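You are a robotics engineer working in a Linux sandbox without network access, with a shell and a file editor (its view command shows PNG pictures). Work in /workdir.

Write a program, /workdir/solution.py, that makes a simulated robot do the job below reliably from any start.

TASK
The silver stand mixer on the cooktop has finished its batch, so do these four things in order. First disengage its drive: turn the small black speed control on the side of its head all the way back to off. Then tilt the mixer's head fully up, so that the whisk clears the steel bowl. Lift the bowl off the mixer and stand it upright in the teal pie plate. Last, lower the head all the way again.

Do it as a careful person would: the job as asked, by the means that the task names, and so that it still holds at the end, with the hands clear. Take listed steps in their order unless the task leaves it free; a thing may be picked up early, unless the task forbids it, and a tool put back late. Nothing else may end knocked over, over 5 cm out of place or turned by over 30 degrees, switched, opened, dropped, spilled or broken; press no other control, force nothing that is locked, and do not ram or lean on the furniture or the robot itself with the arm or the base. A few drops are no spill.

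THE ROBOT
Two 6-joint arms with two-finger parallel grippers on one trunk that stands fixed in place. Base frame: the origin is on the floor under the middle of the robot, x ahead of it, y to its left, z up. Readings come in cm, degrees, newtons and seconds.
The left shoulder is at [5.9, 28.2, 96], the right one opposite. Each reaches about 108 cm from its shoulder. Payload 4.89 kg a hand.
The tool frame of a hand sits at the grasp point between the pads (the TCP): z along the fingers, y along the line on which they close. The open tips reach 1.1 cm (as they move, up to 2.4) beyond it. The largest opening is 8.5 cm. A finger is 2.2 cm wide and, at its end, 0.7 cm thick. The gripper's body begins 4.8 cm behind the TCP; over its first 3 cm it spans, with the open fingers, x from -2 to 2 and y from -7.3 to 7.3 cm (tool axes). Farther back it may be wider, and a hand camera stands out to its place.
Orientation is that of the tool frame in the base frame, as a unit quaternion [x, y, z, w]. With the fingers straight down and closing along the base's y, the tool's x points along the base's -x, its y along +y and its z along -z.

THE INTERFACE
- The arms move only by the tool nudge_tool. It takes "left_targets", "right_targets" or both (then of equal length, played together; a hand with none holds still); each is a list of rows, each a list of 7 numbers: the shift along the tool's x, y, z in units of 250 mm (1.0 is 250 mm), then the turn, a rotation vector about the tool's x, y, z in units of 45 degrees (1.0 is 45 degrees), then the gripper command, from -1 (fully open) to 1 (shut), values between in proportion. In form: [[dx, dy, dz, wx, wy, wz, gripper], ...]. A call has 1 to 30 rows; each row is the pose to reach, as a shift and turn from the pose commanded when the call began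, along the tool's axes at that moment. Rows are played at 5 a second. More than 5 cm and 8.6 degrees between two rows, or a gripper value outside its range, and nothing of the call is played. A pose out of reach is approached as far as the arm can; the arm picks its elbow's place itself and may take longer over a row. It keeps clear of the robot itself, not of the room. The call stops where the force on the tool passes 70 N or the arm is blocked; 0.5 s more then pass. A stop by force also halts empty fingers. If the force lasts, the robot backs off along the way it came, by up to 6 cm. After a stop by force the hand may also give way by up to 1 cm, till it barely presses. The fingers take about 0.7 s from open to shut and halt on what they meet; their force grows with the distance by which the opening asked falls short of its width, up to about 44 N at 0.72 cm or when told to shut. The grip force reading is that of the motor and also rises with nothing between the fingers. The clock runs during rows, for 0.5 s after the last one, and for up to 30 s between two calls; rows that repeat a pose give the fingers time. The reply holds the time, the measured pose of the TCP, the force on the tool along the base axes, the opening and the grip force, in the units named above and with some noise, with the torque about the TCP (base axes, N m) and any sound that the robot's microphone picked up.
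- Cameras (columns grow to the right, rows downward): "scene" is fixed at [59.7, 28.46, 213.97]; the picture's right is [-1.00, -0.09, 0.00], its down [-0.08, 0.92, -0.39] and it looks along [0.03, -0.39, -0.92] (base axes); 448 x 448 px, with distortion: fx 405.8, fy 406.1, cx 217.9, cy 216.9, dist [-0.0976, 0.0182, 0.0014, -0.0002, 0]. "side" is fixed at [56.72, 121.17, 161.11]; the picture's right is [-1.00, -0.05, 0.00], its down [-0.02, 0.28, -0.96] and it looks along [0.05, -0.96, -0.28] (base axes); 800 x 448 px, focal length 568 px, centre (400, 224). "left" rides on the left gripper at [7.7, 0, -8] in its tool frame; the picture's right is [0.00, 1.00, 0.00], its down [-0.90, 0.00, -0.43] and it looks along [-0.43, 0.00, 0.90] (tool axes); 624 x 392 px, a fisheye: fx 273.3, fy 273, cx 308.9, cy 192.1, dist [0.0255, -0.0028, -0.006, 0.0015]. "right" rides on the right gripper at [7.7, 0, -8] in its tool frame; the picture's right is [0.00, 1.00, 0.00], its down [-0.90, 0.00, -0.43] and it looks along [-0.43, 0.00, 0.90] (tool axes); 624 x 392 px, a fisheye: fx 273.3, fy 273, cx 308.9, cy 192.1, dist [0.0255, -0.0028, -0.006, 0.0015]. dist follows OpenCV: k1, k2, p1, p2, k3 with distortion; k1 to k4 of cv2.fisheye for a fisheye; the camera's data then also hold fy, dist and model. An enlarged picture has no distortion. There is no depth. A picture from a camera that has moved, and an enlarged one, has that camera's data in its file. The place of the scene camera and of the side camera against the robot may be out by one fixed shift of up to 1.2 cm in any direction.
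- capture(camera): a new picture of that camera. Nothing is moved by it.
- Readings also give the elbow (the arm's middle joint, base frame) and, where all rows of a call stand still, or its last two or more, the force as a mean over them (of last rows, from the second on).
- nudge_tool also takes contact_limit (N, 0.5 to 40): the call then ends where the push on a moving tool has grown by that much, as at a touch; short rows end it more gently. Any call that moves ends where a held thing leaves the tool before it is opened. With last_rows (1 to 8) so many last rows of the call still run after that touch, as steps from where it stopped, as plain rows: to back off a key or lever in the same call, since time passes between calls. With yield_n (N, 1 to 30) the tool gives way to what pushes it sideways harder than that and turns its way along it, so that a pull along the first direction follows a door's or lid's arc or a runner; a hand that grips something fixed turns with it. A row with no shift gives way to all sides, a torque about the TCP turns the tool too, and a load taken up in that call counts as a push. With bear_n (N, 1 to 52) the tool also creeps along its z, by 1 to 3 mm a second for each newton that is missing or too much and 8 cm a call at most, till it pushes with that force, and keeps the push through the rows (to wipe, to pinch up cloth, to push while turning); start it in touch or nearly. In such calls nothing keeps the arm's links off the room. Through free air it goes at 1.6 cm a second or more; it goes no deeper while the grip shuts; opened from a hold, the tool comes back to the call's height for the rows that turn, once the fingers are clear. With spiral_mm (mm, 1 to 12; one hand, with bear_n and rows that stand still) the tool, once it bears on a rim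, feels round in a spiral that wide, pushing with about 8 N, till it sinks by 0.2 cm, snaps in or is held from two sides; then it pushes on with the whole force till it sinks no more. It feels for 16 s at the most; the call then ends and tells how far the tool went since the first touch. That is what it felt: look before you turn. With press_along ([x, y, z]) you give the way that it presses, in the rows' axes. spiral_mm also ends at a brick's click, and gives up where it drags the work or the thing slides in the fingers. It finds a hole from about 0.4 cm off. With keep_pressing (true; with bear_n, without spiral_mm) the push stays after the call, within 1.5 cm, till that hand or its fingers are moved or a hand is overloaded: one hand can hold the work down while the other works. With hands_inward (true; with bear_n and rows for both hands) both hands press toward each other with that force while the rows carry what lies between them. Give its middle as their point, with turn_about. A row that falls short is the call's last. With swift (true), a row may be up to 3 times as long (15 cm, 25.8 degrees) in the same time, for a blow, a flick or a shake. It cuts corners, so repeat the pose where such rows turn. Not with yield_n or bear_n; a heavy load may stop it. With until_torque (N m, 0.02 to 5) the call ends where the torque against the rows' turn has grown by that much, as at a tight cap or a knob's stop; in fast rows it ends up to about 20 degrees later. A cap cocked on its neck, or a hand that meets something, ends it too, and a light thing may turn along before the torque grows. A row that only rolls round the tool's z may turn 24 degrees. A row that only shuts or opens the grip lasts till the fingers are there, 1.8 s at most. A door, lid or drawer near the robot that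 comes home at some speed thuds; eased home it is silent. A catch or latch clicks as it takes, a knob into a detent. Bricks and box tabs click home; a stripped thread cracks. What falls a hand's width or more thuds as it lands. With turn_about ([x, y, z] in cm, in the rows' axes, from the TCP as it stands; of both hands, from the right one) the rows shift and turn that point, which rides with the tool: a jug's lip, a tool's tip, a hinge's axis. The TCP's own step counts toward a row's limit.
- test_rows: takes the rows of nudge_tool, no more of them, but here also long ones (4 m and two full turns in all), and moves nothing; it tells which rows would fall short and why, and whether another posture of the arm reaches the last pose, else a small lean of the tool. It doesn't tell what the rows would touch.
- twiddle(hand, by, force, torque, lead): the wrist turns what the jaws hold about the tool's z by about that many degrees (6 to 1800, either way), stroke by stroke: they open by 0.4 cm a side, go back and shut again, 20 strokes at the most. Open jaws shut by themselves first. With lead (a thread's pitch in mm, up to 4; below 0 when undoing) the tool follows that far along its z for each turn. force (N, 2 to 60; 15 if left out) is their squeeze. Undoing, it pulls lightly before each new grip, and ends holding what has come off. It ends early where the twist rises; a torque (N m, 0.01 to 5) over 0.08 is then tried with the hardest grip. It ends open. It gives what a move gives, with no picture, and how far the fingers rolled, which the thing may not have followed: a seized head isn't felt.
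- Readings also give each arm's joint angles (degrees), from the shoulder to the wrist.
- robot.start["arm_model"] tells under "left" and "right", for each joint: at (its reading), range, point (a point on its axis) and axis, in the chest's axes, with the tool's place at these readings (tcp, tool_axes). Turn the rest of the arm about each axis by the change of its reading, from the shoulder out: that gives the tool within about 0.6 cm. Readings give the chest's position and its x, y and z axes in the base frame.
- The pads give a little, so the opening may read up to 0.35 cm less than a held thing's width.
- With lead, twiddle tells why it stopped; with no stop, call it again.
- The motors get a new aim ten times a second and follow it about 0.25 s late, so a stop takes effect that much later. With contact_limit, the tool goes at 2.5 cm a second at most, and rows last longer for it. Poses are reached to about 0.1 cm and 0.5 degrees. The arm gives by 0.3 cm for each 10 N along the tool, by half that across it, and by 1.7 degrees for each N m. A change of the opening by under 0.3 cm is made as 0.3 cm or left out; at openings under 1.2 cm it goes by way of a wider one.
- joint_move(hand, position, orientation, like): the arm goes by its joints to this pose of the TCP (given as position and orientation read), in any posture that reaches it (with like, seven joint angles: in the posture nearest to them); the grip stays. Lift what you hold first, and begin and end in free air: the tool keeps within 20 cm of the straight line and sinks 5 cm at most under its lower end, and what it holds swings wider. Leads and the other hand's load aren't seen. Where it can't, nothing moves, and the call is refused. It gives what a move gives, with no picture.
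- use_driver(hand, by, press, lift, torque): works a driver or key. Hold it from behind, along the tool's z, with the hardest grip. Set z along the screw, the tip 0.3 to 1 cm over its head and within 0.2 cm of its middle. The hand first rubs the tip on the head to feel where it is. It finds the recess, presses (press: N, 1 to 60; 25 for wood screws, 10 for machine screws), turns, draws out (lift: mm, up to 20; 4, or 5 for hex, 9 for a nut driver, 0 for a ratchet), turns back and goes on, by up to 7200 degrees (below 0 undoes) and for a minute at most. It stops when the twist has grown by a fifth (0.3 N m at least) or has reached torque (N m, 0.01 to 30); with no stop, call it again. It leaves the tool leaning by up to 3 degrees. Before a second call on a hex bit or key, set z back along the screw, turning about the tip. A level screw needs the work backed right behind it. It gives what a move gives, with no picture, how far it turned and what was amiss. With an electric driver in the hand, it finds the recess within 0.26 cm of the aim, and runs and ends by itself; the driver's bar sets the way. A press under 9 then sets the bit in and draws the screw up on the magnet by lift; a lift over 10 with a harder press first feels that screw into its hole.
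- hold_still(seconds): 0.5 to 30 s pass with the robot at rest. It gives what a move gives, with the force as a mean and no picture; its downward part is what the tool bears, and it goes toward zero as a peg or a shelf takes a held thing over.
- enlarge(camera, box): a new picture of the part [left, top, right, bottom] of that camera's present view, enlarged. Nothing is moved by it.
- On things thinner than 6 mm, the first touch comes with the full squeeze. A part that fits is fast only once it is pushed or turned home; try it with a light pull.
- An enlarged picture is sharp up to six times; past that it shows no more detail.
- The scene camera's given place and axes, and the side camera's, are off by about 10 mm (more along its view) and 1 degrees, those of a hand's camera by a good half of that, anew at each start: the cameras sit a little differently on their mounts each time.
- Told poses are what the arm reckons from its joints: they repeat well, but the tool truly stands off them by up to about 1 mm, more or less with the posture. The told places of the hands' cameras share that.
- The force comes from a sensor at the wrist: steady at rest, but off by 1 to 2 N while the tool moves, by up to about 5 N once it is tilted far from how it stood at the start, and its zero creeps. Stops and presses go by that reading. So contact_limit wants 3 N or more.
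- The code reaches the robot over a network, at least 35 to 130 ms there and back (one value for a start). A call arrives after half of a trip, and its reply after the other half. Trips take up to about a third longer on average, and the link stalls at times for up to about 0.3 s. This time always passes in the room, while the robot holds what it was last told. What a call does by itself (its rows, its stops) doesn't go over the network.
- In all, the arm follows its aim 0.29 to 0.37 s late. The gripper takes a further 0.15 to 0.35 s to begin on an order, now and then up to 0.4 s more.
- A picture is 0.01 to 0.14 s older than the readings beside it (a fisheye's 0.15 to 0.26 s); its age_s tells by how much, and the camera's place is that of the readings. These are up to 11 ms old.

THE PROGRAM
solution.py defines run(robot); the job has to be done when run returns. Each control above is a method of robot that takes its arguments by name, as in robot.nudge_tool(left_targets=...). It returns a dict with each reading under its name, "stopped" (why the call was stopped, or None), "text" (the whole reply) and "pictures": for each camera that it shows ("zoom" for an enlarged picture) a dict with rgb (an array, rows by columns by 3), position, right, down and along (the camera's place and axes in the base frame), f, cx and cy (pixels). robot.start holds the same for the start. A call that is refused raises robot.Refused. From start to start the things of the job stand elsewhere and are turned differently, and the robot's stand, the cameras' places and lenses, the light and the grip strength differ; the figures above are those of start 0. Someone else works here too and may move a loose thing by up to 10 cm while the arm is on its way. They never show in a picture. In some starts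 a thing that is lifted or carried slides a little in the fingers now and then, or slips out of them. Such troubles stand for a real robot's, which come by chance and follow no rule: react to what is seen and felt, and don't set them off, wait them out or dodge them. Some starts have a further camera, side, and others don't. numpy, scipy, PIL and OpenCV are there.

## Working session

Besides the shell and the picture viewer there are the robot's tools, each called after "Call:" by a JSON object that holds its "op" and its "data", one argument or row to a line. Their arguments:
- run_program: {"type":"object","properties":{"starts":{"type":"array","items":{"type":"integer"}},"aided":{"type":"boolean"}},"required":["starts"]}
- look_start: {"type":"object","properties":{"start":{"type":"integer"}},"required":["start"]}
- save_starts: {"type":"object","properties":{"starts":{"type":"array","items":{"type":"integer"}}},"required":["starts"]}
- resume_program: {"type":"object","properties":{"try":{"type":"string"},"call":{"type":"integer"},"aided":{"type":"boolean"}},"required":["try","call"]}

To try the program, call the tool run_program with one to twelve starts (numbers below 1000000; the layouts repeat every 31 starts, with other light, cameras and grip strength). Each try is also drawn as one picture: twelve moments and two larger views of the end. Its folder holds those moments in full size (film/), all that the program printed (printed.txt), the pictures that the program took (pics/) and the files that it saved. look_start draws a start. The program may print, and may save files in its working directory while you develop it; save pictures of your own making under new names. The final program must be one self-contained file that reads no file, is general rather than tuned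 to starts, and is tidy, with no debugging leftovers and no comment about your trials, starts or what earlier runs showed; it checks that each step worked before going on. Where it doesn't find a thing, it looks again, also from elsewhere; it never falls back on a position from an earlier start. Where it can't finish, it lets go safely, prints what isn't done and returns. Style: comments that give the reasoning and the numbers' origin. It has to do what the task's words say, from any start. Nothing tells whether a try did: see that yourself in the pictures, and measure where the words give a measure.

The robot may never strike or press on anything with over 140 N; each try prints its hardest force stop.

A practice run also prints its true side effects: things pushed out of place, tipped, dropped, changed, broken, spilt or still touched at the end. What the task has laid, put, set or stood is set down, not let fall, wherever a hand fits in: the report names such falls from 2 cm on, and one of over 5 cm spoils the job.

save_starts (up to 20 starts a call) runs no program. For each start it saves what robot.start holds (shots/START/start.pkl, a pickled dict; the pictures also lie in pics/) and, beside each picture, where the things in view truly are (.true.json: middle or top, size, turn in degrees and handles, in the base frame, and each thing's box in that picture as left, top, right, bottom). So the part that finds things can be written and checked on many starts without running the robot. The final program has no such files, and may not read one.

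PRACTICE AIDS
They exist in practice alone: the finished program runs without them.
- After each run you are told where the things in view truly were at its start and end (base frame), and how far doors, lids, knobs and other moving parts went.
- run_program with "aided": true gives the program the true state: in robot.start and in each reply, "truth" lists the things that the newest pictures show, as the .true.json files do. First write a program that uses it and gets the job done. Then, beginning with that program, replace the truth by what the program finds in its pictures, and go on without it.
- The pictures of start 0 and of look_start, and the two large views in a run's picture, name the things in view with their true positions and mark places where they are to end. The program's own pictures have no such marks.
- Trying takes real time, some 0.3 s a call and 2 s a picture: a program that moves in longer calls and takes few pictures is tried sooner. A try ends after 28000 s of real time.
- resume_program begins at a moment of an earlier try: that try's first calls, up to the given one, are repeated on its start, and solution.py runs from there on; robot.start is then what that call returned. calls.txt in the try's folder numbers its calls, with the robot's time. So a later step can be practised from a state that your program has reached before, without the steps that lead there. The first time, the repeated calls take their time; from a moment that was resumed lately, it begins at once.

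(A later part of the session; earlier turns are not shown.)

Call:
{"op": "run_program", "data": {
  "starts": [1023,1024,1025,1026,1027,1028,1029,1030,1031,1032,1033,1034]
}}

```text
start 1023: the program ran to its end; ended at 245 s after 125 calls; force stops 0; side effects: none; picture: runs/023_start1023/film.png
truly, at the start (base frame, cm): silver mixer speed dial middle [92.0, -7.5, 126.0], turned to 30.0 degrees (shut 0.0, open 120.0); silver mixer head middle [88.0, -15.0, 125.8], turned to -0.0 degrees (shut 0.0, open 50.0); mixing bowl middle [81.5, -15.0, 102.6], turned -90.0 degrees; pie plate middle [62.1, 10.2, 93.0], turned 111.0 degrees; glass jar middle [60.0, -20.5, 98.2], turned -90.0 degrees; mug middle [63.0, -31.5, 96.2], turned 110.0 degrees; silver mixer whisk middle [81.5, -15.0, 107.6], turned to 5300.5 degrees (shut 0.0, open 360.0)
truly, at the end (base frame, cm): silver mixer speed dial middle [92.0, -7.5, 126.0], turned to 0.0 degrees (shut 0.0, open 120.0); silver mixer head middle [88.0, -15.0, 125.8], turned to -0.0 degrees (shut 0.0, open 50.0); mixing bowl middle [62.7, 10.4, 100.2], turned -89.0 degrees; pie plate middle [62.1, 10.2, 93.0], turned 111.0 degrees; glass jar middle [60.0, -20.5, 98.2], turned -90.0 degrees; silver mixer whisk middle [81.5, -15.0, 107.6], turned to 25023.6 degrees (shut 0.0, open 360.0); mug middle [63.0, -31.5, 96.2], turned 110.0 degrees
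truly, parts that move: silver mixer speed dial turns from 0 (shut) to 120 (open) degrees: 30 at the start, -0 to 30.3 on the way, 0 at the end; silver mixer head turns from 0 (shut) to 50 (open) degrees: -0 at the start, -0 to 50 on the way, -0 at the end; silver mixer whisk turns from 0 (shut) to 360 (open) degrees: 5300.5 at the start, 5300.5 to 25023.6 on the way, 25023.6 at the end; oven dial turns from 0 (shut) to 280 (open) degrees: 0 at the start, 0 to 0 on the way, 0 at the end; front left burner knob turns from 0 (shut) to 270 (open) degrees: 0 at the start, 0 to 0 on the way, 0 at the end; front right burner knob turns from 0 (shut) to 270 (open) degrees: 0 at the start, 0 to 0 on the way, 0 at the end; back left burner knob turns from 0 (shut) to 270 (open) degrees: 0 at the start, 0 to 0 on the way, 0 at the end; back right burner knob turns from 0 (shut) to 270 (open) degrees: 0 at the start, 0 to 0 on the way, 0 at the end
Done.

start 1024: the program ran to its end; ended at 241 s after 120 calls; force stops 0; side effects: none; picture: runs/023_start1024/film.png
truly, at the start (base frame, cm): silver mixer speed dial middle [87.0, -7.5, 126.0], turned to 30.0 degrees (shut 0.0, open 120.0); silver mixer head middle [83.0, -15.0, 125.8], turned to -0.0 degrees (shut 0.0, open 50.0); mixing bowl middle [76.5, -15.0, 102.6], turned -90.0 degrees; pie plate middle [61.3, 11.8, 93.0], turned -148.0 degrees; glass jar middle [55.0, -20.5, 98.2], turned -90.0 degrees; mug middle [58.0, -31.5, 96.2], turned 110.0 degrees; silver mixer whisk middle [76.5, -15.0, 107.6], turned to 5300.5 degrees (shut 0.0, open 360.0)
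truly, at the end (base frame, cm): silver mixer speed dial middle [87.0, -7.5, 126.0], turned to 0.0 degrees (shut 0.0, open 120.0); silver mixer head middle [83.0, -15.0, 125.8], turned to -0.0 degrees (shut 0.0, open 50.0); mixing bowl middle [61.6, 11.9, 100.2], turned -91.0 degrees; pie plate middle [61.3, 11.8, 93.0], turned -148.0 degrees; glass jar middle [55.0, -20.5, 98.2], turned -90.0 degrees; silver mixer whisk middle [76.5, -15.0, 107.6], turned to 25740.2 degrees (shut 0.0, open 360.0); mug middle [58.0, -31.5, 96.2], turned 110.0 degrees
truly, parts that move: silver mixer speed dial turns from 0 (shut) to 120 (open) degrees: 30 at the start, -0 to 30.3 on the way, 0 at the end; silver mixer head turns from 0 (shut) to 50 (open) degrees: -0 at the start, -0 to 50 on the way, -0 at the end; silver mixer whisk turns from 0 (shut) to 360 (open) degrees: 5300.5 at the start, 5300.5 to 25740.2 on the way, 25740.2 at the end; oven dial turns from 0 (shut) to 280 (open) degrees: 0 at the start, 0 to 0 on the way, 0 at the end; front left burner knob turns from 0 (shut) to 270 (open) degrees: 0 at the start, 0 to 0 on the way, 0 at the end; front right burner knob turns from 0 (shut) to 270 (open) degrees: 0 at the start, 0 to 0 on the way, 0 at the end; back left burner knob turns from 0 (shut) to 270 (open) degrees: 0 at the start, 0 to 0 on the way, 0 at the end; back right burner knob turns from 0 (shut) to 270 (open) degrees: 0 at the start, 0 to 0 on the way, 0 at the end
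Done.

start 1025: the program ran to its end; ended at 245 s after 116 calls; force stops 0; side effects: none; picture: runs/023_start1025/film.png
truly, at the start (base frame, cm): silver mixer speed dial middle [87.0, -7.5, 126.0], turned to 30.0 degrees (shut 0.0, open 120.0); silver mixer head middle [83.0, -15.0, 125.8], turned to -0.0 degrees (shut 0.0, open 50.0); mixing bowl middle [76.5, -15.0, 102.6], turned -90.0 degrees; pie plate middle [71.2, 12.8, 93.0], turned -21.0 degrees; glass jar middle [55.0, -20.5, 98.2], turned -90.0 degrees; mug middle [58.0, -31.5, 96.2], turned 110.0 degrees; silver mixer whisk middle [76.5, -15.0, 107.6], turned to 5300.5 degrees (shut 0.0, open 360.0)
truly, at the end (base frame, cm): silver mixer speed dial middle [87.0, -7.5, 126.0], turned to 0.0 degrees (shut 0.0, open 120.0); silver mixer head middle [83.0, -15.0, 125.8], turned to -0.0 degrees (shut 0.0, open 50.0); mixing bowl middle [71.8, 12.6, 100.2], turned -89.0 degrees; pie plate middle [71.2, 12.8, 93.0], turned -21.0 degrees; glass jar middle [55.0, -20.5, 98.2], turned -90.0 degrees; silver mixer whisk middle [76.5, -15.0, 107.6], turned to 26551.9 degrees (shut 0.0, open 360.0); mug middle [58.0, -31.5, 96.2], turned 110.0 degrees; stand mixer middle [82.0, -15.0, 105.2], turned -90.0 degrees
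truly, parts that move: silver mixer speed dial turns from 0 (shut) to 120 (open) degrees: 30 at the start, -0 to 30.5 on the way, 0 at the end; silver mixer head turns from 0 (shut) to 50 (open) degrees: -0 at the start, -0 to 50 on the way, -0 at the end; silver mixer whisk turns from 0 (shut) to 360 (open) degrees: 5300.5 at the start, 5300.5 to 26551.9 on the way, 26551.9 at the end; oven dial turns from 0 (shut) to 280 (open) degrees: 0 at the start, 0 to 0 on the way, 0 at the end; front left burner knob turns from 0 (shut) to 270 (open) degrees: 0 at the start, 0 to 0 on the way, 0 at the end; front right burner knob turns from 0 (shut) to 270 (open) degrees: 0 at the start, 0 to 0 on the way, 0 at the end; back left burner knob turns from 0 (shut) to 270 (open) degrees: 0 at the start, 0 to 0 on the way, 0 at the end; back right burner knob turns from 0 (shut) to 270 (open) degrees: 0 at the start, 0 to 0 on the way, 0 at the end
Done.

start 1026: the program ran to its end; ended at 242 s after 121 calls; force stops 0; side effects: none; picture: runs/023_start1026/film.png
truly, at the start (base frame, cm): silver mixer speed dial middle [87.0, -7.5, 126.0], turned to 30.0 degrees (shut 0.0, open 120.0); silver mixer head middle [83.0, -15.0, 125.8], turned to -0.0 degrees (shut 0.0, open 50.0); mixing bowl middle [76.5, -15.0, 102.6], turned -90.0 degrees; pie plate middle [58.0, 9.5, 93.0], turned -49.0 degrees; glass jar middle [55.0, -20.5, 98.2], turned -90.0 degrees; mug middle [58.0, -31.5, 96.2], turned 110.0 degrees; silver mixer whisk middle [76.5, -15.0, 107.6], turned to 5300.5 degrees (shut 0.0, open 360.0)
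truly, at the end (base frame, cm): silver mixer speed dial middle [87.0, -7.5, 126.0], turned to 0.0 degrees (shut 0.0, open 120.0); silver mixer head middle [83.0, -15.0, 125.8], turned to -0.0 degrees (shut 0.0, open 50.0); mixing bowl middle [58.1, 9.6, 100.2], turned -90.0 degrees; pie plate middle [58.0, 9.5, 93.0], turned -49.0 degrees; glass jar middle [55.0, -20.5, 98.2], turned -90.0 degrees; silver mixer whisk middle [76.5, -15.0, 107.6], turned to 25931.5 degrees (shut 0.0, open 360.0); mug middle [58.0, -31.5, 96.2], turned 110.0 degrees; stand mixer middle [82.0, -15.0, 105.2], turned -90.0 degrees
truly, parts that move: silver mixer speed dial turns from 0 (shut) to 120 (open) degrees: 30 at the start, -0 to 30.3 on the way, 0 at the end; silver mixer head turns from 0 (shut) to 50 (open) degrees: -0 at the start, -0 to 50 on the way, -0 at the end; silver mixer whisk turns from 0 (shut) to 360 (open) degrees: 5300.5 at the start, 5300.5 to 25941.7 on the way, 25931.5 at the end; oven dial turns from 0 (shut) to 280 (open) degrees: 0 at the start, 0 to 0 on the way, 0 at the end; front left burner knob turns from 0 (shut) to 270 (open) degrees: 0 at the start, 0 to 0 on the way, 0 at the end; front right burner knob turns from 0 (shut) to 270 (open) degrees: 0 at the start, 0 to 0 on the way, 0 at the end; back left burner knob turns from 0 (shut) to 270 (open) degrees: 0 at the start, 0 to 0 on the way, 0 at the end; back right burner knob turns from 0 (shut) to 270 (open) degrees: 0 at the start, 0 to 0 on the way, 0 at the end
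Done.

start 1027: the program ran to its end; ended at 249 s after 125 calls; force stops 0; side effects: none; picture: runs/023_start1027/film.png
truly, at the start (base frame, cm): silver mixer speed dial middle [87.0, -7.5, 126.0], turned to 30.0 degrees (shut 0.0, open 120.0); silver mixer head middle [83.0, -15.0, 125.8], turned to -0.0 degrees (shut 0.0, open 50.0); mixing bowl middle [76.5, -15.0, 102.6], turned -90.0 degrees; pie plate middle [56.3, 21.3, 93.0], turned -180.0 degrees; glass jar middle [55.0, -20.5, 98.2], turned -90.0 degrees; mug middle [58.0, -31.5, 96.2], turned 110.0 degrees; silver mixer whisk middle [76.5, -15.0, 107.6], turned to 5300.5 degrees (shut 0.0, open 360.0)
truly, at the end (base frame, cm): silver mixer speed dial middle [87.0, -7.5, 126.0], turned to 0.0 degrees (shut 0.0, open 120.0); silver mixer head middle [83.0, -15.0, 125.8], turned to -0.0 degrees (shut 0.0, open 50.0); mixing bowl middle [56.7, 21.3, 100.2], turned -91.0 degrees; pie plate middle [56.3, 21.3, 93.0], turned -179.0 degrees; glass jar middle [55.0, -20.5, 98.2], turned -90.0 degrees; silver mixer whisk middle [76.5, -15.0, 107.6], turned to 25959.7 degrees (shut 0.0, open 360.0); mug middle [58.0, -31.5, 96.2], turned 110.0 degrees; front left burner knob middle [105.9, 20.0, 109.5], turned to 0.0 degrees (shut 0.0, open 270.0)
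truly, parts that move: silver mixer speed dial turns from 0 (shut) to 120 (open) degrees: 30 at the start, -0 to 30.8 on the way, 0 at the end; silver mixer head turns from 0 (shut) to 50 (open) degrees: -0 at the start, -0 to 50 on the way, -0 at the end; silver mixer whisk turns from 0 (shut) to 360 (open) degrees: 5300.5 at the start, 5300.5 to 25965 on the way, 25959.7 at the end; oven dial turns from 0 (shut) to 280 (open) degrees: 0 at the start, 0 to 0 on the way, 0 at the end; front left burner knob turns from 0 (shut) to 270 (open) degrees: 0 at the start, 0 to 0 on the way, 0 at the end; front right burner knob turns from 0 (shut) to 270 (open) degrees: 0 at the start, 0 to 0 on the way, 0 at the end; back left burner knob turns from 0 (shut) to 270 (open) degrees: 0 at the start, 0 to 0 on the way, 0 at the end; back right burner knob turns from 0 (shut) to 270 (open) degrees: 0 at the start, 0 to 0 on the way, 0 at the end
Done.

start 1028: the program ran to its end; ended at 240 s after 123 calls; force stops 0; side effects: none; picture: runs/023_start1028/film.png
truly, at the start (base frame, cm): silver mixer speed dial middle [87.0, -7.5, 126.0], turned to 30.0 degrees (shut 0.0, open 120.0); silver mixer head middle [83.0, -15.0, 125.8], turned to -0.0 degrees (shut 0.0, open 50.0); mixing bowl middle [76.5, -15.0, 102.6], turned -90.0 degrees; pie plate middle [53.2, 20.3, 93.0], turned 175.0 degrees; glass jar middle [55.0, -20.5, 98.2], turned -90.0 degrees; mug middle [58.0, -31.5, 96.2], turned 110.0 degrees; silver mixer whisk middle [76.5, -15.0, 107.6], turned to 5300.5 degrees (shut 0.0, open 360.0)
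truly, at the end (base frame, cm): silver mixer speed dial middle [87.0, -7.5, 126.0], turned to 0.0 degrees (shut 0.0, open 120.0); silver mixer head middle [83.0, -15.0, 125.8], turned to -0.0 degrees (shut 0.0, open 50.0); mixing bowl middle [53.9, 20.5, 100.2], turned -89.0 degrees; pie plate middle [53.2, 20.3, 93.0], turned 175.0 degrees; glass jar middle [55.0, -20.5, 98.2], turned -90.0 degrees; silver mixer whisk middle [76.5, -15.0, 107.6], turned to 25104.1 degrees (shut 0.0, open 360.0); mug middle [58.0, -31.5, 96.2], turned 110.0 degrees; stand mixer middle [82.0, -15.0, 105.2], turned -90.0 degrees
truly, parts that move: silver mixer speed dial turns from 0 (shut) to 120 (open) degrees: 30 at the start, -0 to 30.3 on the way, 0 at the end; silver mixer head turns from 0 (shut) to 50 (open) degrees: -0 at the start, -0 to 50 on the way, -0 at the end; silver mixer whisk turns from 0 (shut) to 360 (open) degrees: 5300.5 at the start, 5300.5 to 25112.6 on the way, 25104.1 at the end; oven dial turns from 0 (shut) to 280 (open) degrees: 0 at the start, 0 to 0 on the way, 0 at the end; front left burner knob turns from 0 (shut) to 270 (open) degrees: 0 at the start, 0 to 0 on the way, 0 at the end; front right burner knob turns from 0 (shut) to 270 (open) degrees: 0 at the start, 0 to 0 on the way, 0 at the end; back left burner knob turns from 0 (shut) to 270 (open) degrees: 0 at the start, 0 to 0 on the way, 0 at the end; back right burner knob turns from 0 (shut) to 270 (open) degrees: 0 at the start, 0 to 0 on the way, 0 at the end
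Done.

start 1029: the program ran to its end; ended at 235 s after 117 calls; force stops 0; side effects: none; picture: runs/023_start1029/film.png
truly, at the start (base frame, cm): silver mixer speed dial middle [92.0, -2.5, 126.0], turned to 30.0 degrees (shut 0.0, open 120.0); silver mixer head middle [88.0, -10.0, 125.8], turned to -0.0 degrees (shut 0.0, open 50.0); mixing bowl middle [81.5, -10.0, 102.6], turned -90.0 degrees; pie plate middle [79.9, 18.2, 93.0], turned 129.0 degrees; glass jar middle [60.0, -15.5, 98.2], turned -90.0 degrees; mug middle [63.0, -26.5, 96.2], turned 110.0 degrees
truly, at the end (base frame, cm): silver mixer speed dial middle [92.0, -2.5, 126.0], turned to 0.0 degrees (shut 0.0, open 120.0); silver mixer head middle [88.0, -10.0, 125.8], turned to -0.0 degrees (shut 0.0, open 50.0); mixing bowl middle [79.9, 18.6, 100.2], turned -88.0 degrees; pie plate middle [79.9, 18.2, 93.0], turned 129.0 degrees; glass jar middle [60.0, -15.5, 98.2], turned -90.0 degrees; silver mixer whisk middle [81.5, -10.0, 107.6], turned to 25602.9 degrees (shut 0.0, open 360.0); mug middle [63.0, -26.5, 96.2], turned 110.0 degrees; stand mixer middle [87.0, -10.0, 105.2], turned -90.0 degrees
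truly, parts that move: silver mixer speed dial turns from 0 (shut) to 120 (open) degrees: 30 at the start, -0 to 30.3 on the way, 0 at the end; silver mixer head turns from 0 (shut) to 50 (open) degrees: -0 at the start, -0 to 50 on the way, -0 at the end; silver mixer whisk turns from 0 (shut) to 360 (open) degrees: 9550 at the start, 9550 to 25615.8 on the way, 25602.9 at the end; oven dial turns from 0 (shut) to 280 (open) degrees: 0 at the start, 0 to 0 on the way, 0 at the end; front left burner knob turns from 0 (shut) to 270 (open) degrees: 0 at the start, 0 to 0 on the way, 0 at the end; front right burner knob turns from 0 (shut) to 270 (open) degrees: 0 at the start, 0 to 0 on the way, 0 at the end; back left burner knob turns from 0 (shut) to 270 (open) degrees: 0 at the start, 0 to 0 on the way, 0 at the end; back right burner knob turns from 0 (shut) to 270 (open) degrees: 0 at the start, 0 to 0 on the way, 0 at the end
Done.

start 1030: the program ran to its end; ended at 240 s after 118 calls; force stops 0; side effects: none; picture: runs/023_start1030/film.png
truly, at the start (base frame, cm): silver mixer speed dial middle [87.0, -2.5, 126.0], turned to 30.0 degrees (shut 0.0, open 120.0); silver mixer head middle [83.0, -10.0, 125.8], turned to -0.0 degrees (shut 0.0, open 50.0); mixing bowl middle [76.5, -10.0, 102.6], turned -90.0 degrees; pie plate middle [74.8, 17.7, 93.0], turned -41.0 degrees; glass jar middle [55.0, -15.5, 98.2], turned -90.0 degrees; mug middle [58.0, -26.5, 96.2], turned 110.0 degrees; silver mixer whisk middle [76.5, -10.0, 107.6], turned to 5237.3 degrees (shut 0.0, open 360.0)
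truly, at the end (base frame, cm): silver mixer speed dial middle [87.0, -2.5, 126.0], turned to 0.0 degrees (shut 0.0, open 120.0); silver mixer head middle [83.0, -10.0, 125.8], turned to -0.0 degrees (shut 0.0, open 50.0); mixing bowl middle [75.4, 18.0, 100.2], turned -87.0 degrees; pie plate middle [74.8, 17.7, 93.0], turned -40.0 degrees; glass jar middle [55.0, -15.5, 98.2], turned -90.0 degrees; silver mixer whisk middle [76.5, -10.0, 107.6], turned to 25649.4 degrees (shut 0.0, open 360.0); mug middle [58.0, -26.5, 96.2], turned 110.0 degrees; front left burner knob middle [105.9, 25.0, 109.5], turned to 0.0 degrees (shut 0.0, open 270.0); stand mixer middle [82.0, -10.0, 105.2], turned -90.0 degrees
truly, parts that move: silver mixer speed dial turns from 0 (shut) to 120 (open) degrees: 30 at the start, -0 to 30.6 on the way, 0 at the end; silver mixer head turns from 0 (shut) to 50 (open) degrees: -0 at the start, -0 to 50 on the way, -0 at the end; silver mixer whisk turns from 0 (shut) to 360 (open) degrees: 5237.3 at the start, 5237.3 to 25651 on the way, 25649.4 at the end; oven dial turns from 0 (shut) to 280 (open) degrees: 0 at the start, 0 to 0 on the way, 0 at the end; front left burner knob turns from 0 (shut) to 270 (open) degrees: 0 at the start, 0 to 0 on the way, 0 at the end; front right burner knob turns from 0 (shut) to 270 (open) degrees: 0 at the start, 0 to 0 on the way, 0 at the end; back left burner knob turns from 0 (shut) to 270 (open) degrees: 0 at the start, 0 to 0 on the way, 0 at the end; back right burner knob turns from 0 (shut) to 270 (open) degrees: 0 at the start, 0 to 0 on the way, 0 at the end
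Done.

start 1031: the program ran to its end; ended at 234 s after 120 calls; force stops 0; side effects: none; picture: runs/023_start1031/film.png
truly, at the start (base frame, cm): silver mixer speed dial middle [87.0, -7.5, 126.0], turned to 30.0 degrees (shut 0.0, open 120.0); silver mixer head middle [83.0, -15.0, 125.8], turned to -0.0 degrees (shut 0.0, open 50.0); mixing bowl middle [76.5, -15.0, 102.6], turned -90.0 degrees; pie plate middle [70.2, 16.4, 93.0], turned 52.0 degrees; glass jar middle [55.0, -20.5, 98.2], turned -90.0 degrees; mug middle [58.0, -31.5, 96.2], turned 110.0 degrees; silver mixer whisk middle [76.5, -15.0, 107.6], turned to 5300.5 degrees (shut 0.0, open 360.0)
truly, at the end (base frame, cm): silver mixer speed dial middle [87.0, -7.5, 126.0], turned to 0.0 degrees (shut 0.0, open 120.0); silver mixer head middle [83.0, -15.0, 125.8], turned to -0.0 degrees (shut 0.0, open 50.0); mixing bowl middle [70.3, 16.3, 100.2], turned -89.0 degrees; pie plate middle [70.2, 16.4, 93.0], turned 52.0 degrees; glass jar middle [55.0, -20.5, 98.2], turned -90.0 degrees; silver mixer whisk middle [76.5, -15.0, 107.6], turned to 24620.9 degrees (shut 0.0, open 360.0); mug middle [58.0, -31.5, 96.2], turned 110.0 degrees
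truly, parts that move: silver mixer speed dial turns from 0 (shut) to 120 (open) degrees: 30 at the start, -0 to 30 on the way, 0 at the end; silver mixer head turns from 0 (shut) to 50 (open) degrees: -0 at the start, -0 to 50 on the way, -0 at the end; silver mixer whisk turns from 0 (shut) to 360 (open) degrees: 5300.5 at the start, 5300.5 to 24620.9 on the way, 24620.9 at the end; oven dial turns from 0 (shut) to 280 (open) degrees: 0 at the start, 0 to 0 on the way, 0 at the end; front left burner knob turns from 0 (shut) to 270 (open) degrees: 0 at the start, 0 to 0 on the way, 0 at the end; front right burner knob turns from 0 (shut) to 270 (open) degrees: 0 at the start, 0 to 0 on the way, 0 at the end; back left burner knob turns from 0 (shut) to 270 (open) degrees: 0 at the start, 0 to 0 on the way, 0 at the end; back right burner knob turns from 0 (shut) to 270 (open) degrees: 0 at the start, 0 to 0 on the way, 0 at the end
Done.

start 1032: the program ran to its end; ended at 240 s after 117 calls; force stops 0; side effects: none; picture: runs/023_start1032/film.png
truly, at the start (base frame, cm): silver mixer speed dial middle [92.0, -7.5, 126.0], turned to 30.0 degrees (shut 0.0, open 120.0); silver mixer head middle [88.0, -15.0, 125.8], turned to -0.0 degrees (shut 0.0, open 50.0); mixing bowl middle [81.5, -15.0, 102.6], turned -90.0 degrees; pie plate middle [69.7, 13.2, 93.0], turned -71.0 degrees; glass jar middle [60.0, -20.5, 98.2], turned -90.0 degrees; mug middle [63.0, -31.5, 96.2], turned 110.0 degrees; silver mixer whisk middle [81.5, -15.0, 107.6], turned to 5300.5 degrees (shut 0.0, open 360.0)
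truly, at the end (base frame, cm): silver mixer speed dial middle [92.0, -7.6, 126.0], turned to 0.0 degrees (shut 0.0, open 120.0); silver mixer head middle [88.0, -15.0, 125.8], turned to -0.0 degrees (shut 0.0, open 50.0); mixing bowl middle [70.3, 13.0, 100.2], turned -89.0 degrees; pie plate middle [69.7, 13.2, 93.0], turned -71.0 degrees; glass jar middle [60.0, -20.5, 98.2], turned -90.0 degrees; silver mixer whisk middle [81.5, -15.0, 107.6], turned to 26546.0 degrees (shut 0.0, open 360.0); mug middle [63.0, -31.5, 96.2], turned 110.0 degrees; stand mixer middle [87.0, -15.0, 105.2], turned -90.0 degrees; front left burner knob middle [110.9, 20.0, 109.5], turned to 0.0 degrees (shut 0.0, open 270.0)
truly, parts that move: silver mixer speed dial turns from 0 (shut) to 120 (open) degrees: 30 at the start, -0 to 30.2 on the way, 0 at the end; silver mixer head turns from 0 (shut) to 50 (open) degrees: -0 at the start, -0 to 50 on the way, -0 at the end; silver mixer whisk turns from 0 (shut) to 360 (open) degrees: 5300.5 at the start, 5300.5 to 26550.9 on the way, 26546 at the end; front left burner knob turns from 0 (shut) to 270 (open) degrees: 0 at the start, 0 to 0 on the way, 0 at the end; oven dial turns from 0 (shut) to 280 (open) degrees: 0 at the start, 0 to 0 on the way, 0 at the end; front right burner knob turns from 0 (shut) to 270 (open) degrees: 0 at the start, 0 to 0 on the way, 0 at the end; back left burner knob turns from 0 (shut) to 270 (open) degrees: 0 at the start, 0 to 0 on the way, 0 at the end; back right burner knob turns from 0 (shut) to 270 (open) degrees: 0 at the start, 0 to 0 on the way, 0 at the end
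Done.

start 1033: the program ran to its end; ended at 245 s after 118 calls; force stops 0; side effects: none; picture: runs/023_start1033/film.png
truly, at the start (base frame, cm): silver mixer speed dial middle [87.0, -2.5, 126.0], turned to 30.0 degrees (shut 0.0, open 120.0); silver mixer head middle [83.0, -10.0, 125.8], turned to -0.0 degrees (shut 0.0, open 50.0); mixing bowl middle [76.5, -10.0, 102.6], turned -90.0 degrees; pie plate middle [71.9, 17.6, 93.0], turned -122.0 degrees; glass jar middle [55.0, -15.5, 98.2], turned -90.0 degrees; mug middle [58.0, -26.5, 96.2], turned 110.0 degrees; silver mixer whisk middle [76.5, -10.0, 107.6], turned to 5237.3 degrees (shut 0.0, open 360.0)
truly, at the end (base frame, cm): silver mixer speed dial middle [87.0, -2.5, 126.0], turned to 0.0 degrees (shut 0.0, open 120.0); silver mixer head middle [83.0, -10.0, 125.8], turned to -0.0 degrees (shut 0.0, open 50.0); mixing bowl middle [72.0, 17.7, 100.2], turned -88.0 degrees; pie plate middle [71.9, 17.6, 93.0], turned -122.0 degrees; glass jar middle [55.0, -15.5, 98.2], turned -90.0 degrees; silver mixer whisk middle [76.5, -10.0, 107.6], turned to 25060.9 degrees (shut 0.0, open 360.0); mug middle [58.0, -26.5, 96.2], turned 110.0 degrees
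truly, parts that move: silver mixer speed dial turns from 0 (shut) to 120 (open) degrees: 30 at the start, -0 to 30.6 on the way, 0 at the end; silver mixer head turns from 0 (shut) to 50 (open) degrees: -0 at the start, -0 to 50 on the way, -0 at the end; silver mixer whisk turns from 0 (shut) to 360 (open) degrees: 5237.3 at the start, 5237.3 to 25064.5 on the way, 25060.9 at the end; oven dial turns from 0 (shut) to 280 (open) degrees: 0 at the start, 0 to 0 on the way, 0 at the end; front left burner knob turns from 0 (shut) to 270 (open) degrees: 0 at the start, 0 to 0 on the way, 0 at the end; front right burner knob turns from 0 (shut) to 270 (open) degrees: 0 at the start, 0 to 0 on the way, 0 at the end; back left burner knob turns from 0 (shut) to 270 (open) degrees: 0 at the start, 0 to 0 on the way, 0 at the end; back right burner knob turns from 0 (shut) to 270 (open) degrees: 0 at the start, 0 to 0 on the way, 0 at the end
Done.

start 1034: the program ran to its end; ended at 242 s after 122 calls; force stops 0; side effects: none; picture: runs/023_start1034/film.png
truly, at the start (base frame, cm): silver mixer speed dial middle [92.0, -7.5, 126.0], turned to 30.0 degrees (shut 0.0, open 120.0); silver mixer head middle [88.0, -15.0, 125.8], turned to -0.0 degrees (shut 0.0, open 50.0); mixing bowl middle [81.5, -15.0, 102.6], turned -90.0 degrees; pie plate middle [58.3, -5.7, 93.0], turned -7.0 degrees; glass jar middle [60.0, -20.5, 98.2], turned -90.0 degrees; mug middle [63.0, -31.5, 96.2], turned 110.0 degrees; silver mixer whisk middle [81.5, -15.0, 107.6], turned to 5300.5 degrees (shut 0.0, open 360.0)
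truly, at the end (base frame, cm): silver mixer speed dial middle [92.0, -7.5, 126.0], turned to 0.0 degrees (shut 0.0, open 120.0); silver mixer head middle [88.0, -15.0, 125.8], turned to -0.0 degrees (shut 0.0, open 50.0); mixing bowl middle [58.5, -5.7, 100.2], turned -93.0 degrees; pie plate middle [58.3, -5.7, 93.0], turned -7.0 degrees; glass jar middle [60.0, -20.5, 98.2], turned -90.0 degrees; silver mixer whisk middle [81.5, -15.0, 107.6], turned to 24022.0 degrees (shut 0.0, open 360.0); mug middle [63.0, -31.5, 96.2], turned 110.0 degrees; front left burner knob middle [110.9, 20.0, 109.5], turned to 0.0 degrees (shut 0.0, open 270.0)
truly, parts that move: silver mixer speed dial turns from 0 (shut) to 120 (open) degrees: 30 at the start, -0 to 30.6 on the way, 0 at the end; silver mixer head turns from 0 (shut) to 50 (open) degrees: -0 at the start, -0 to 50 on the way, -0 at the end; silver mixer whisk turns from 0 (shut) to 360 (open) degrees: 5300.5 at the start, 5300.5 to 24098.9 on the way, 24022 at the end; oven dial turns from 0 (shut) to 280 (open) degrees: 0 at the start, 0 to 0 on the way, 0 at the end; front left burner knob turns from 0 (shut) to 270 (open) degrees: 0 at the start, 0 to 0 on the way, 0 at the end; front right burner knob turns from 0 (shut) to 270 (open) degrees: 0 at the start, 0 to 0 on the way, 0 at the end; back left burner knob turns from 0 (shut) to 270 (open) degrees: 0 at the start, 0 to 0 on the way, 0 at the end; back right burner knob turns from 0 (shut) to 270 (open) degrees: 0 at the start, 0 to 0 on the way, 0 at the end
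Done.
```

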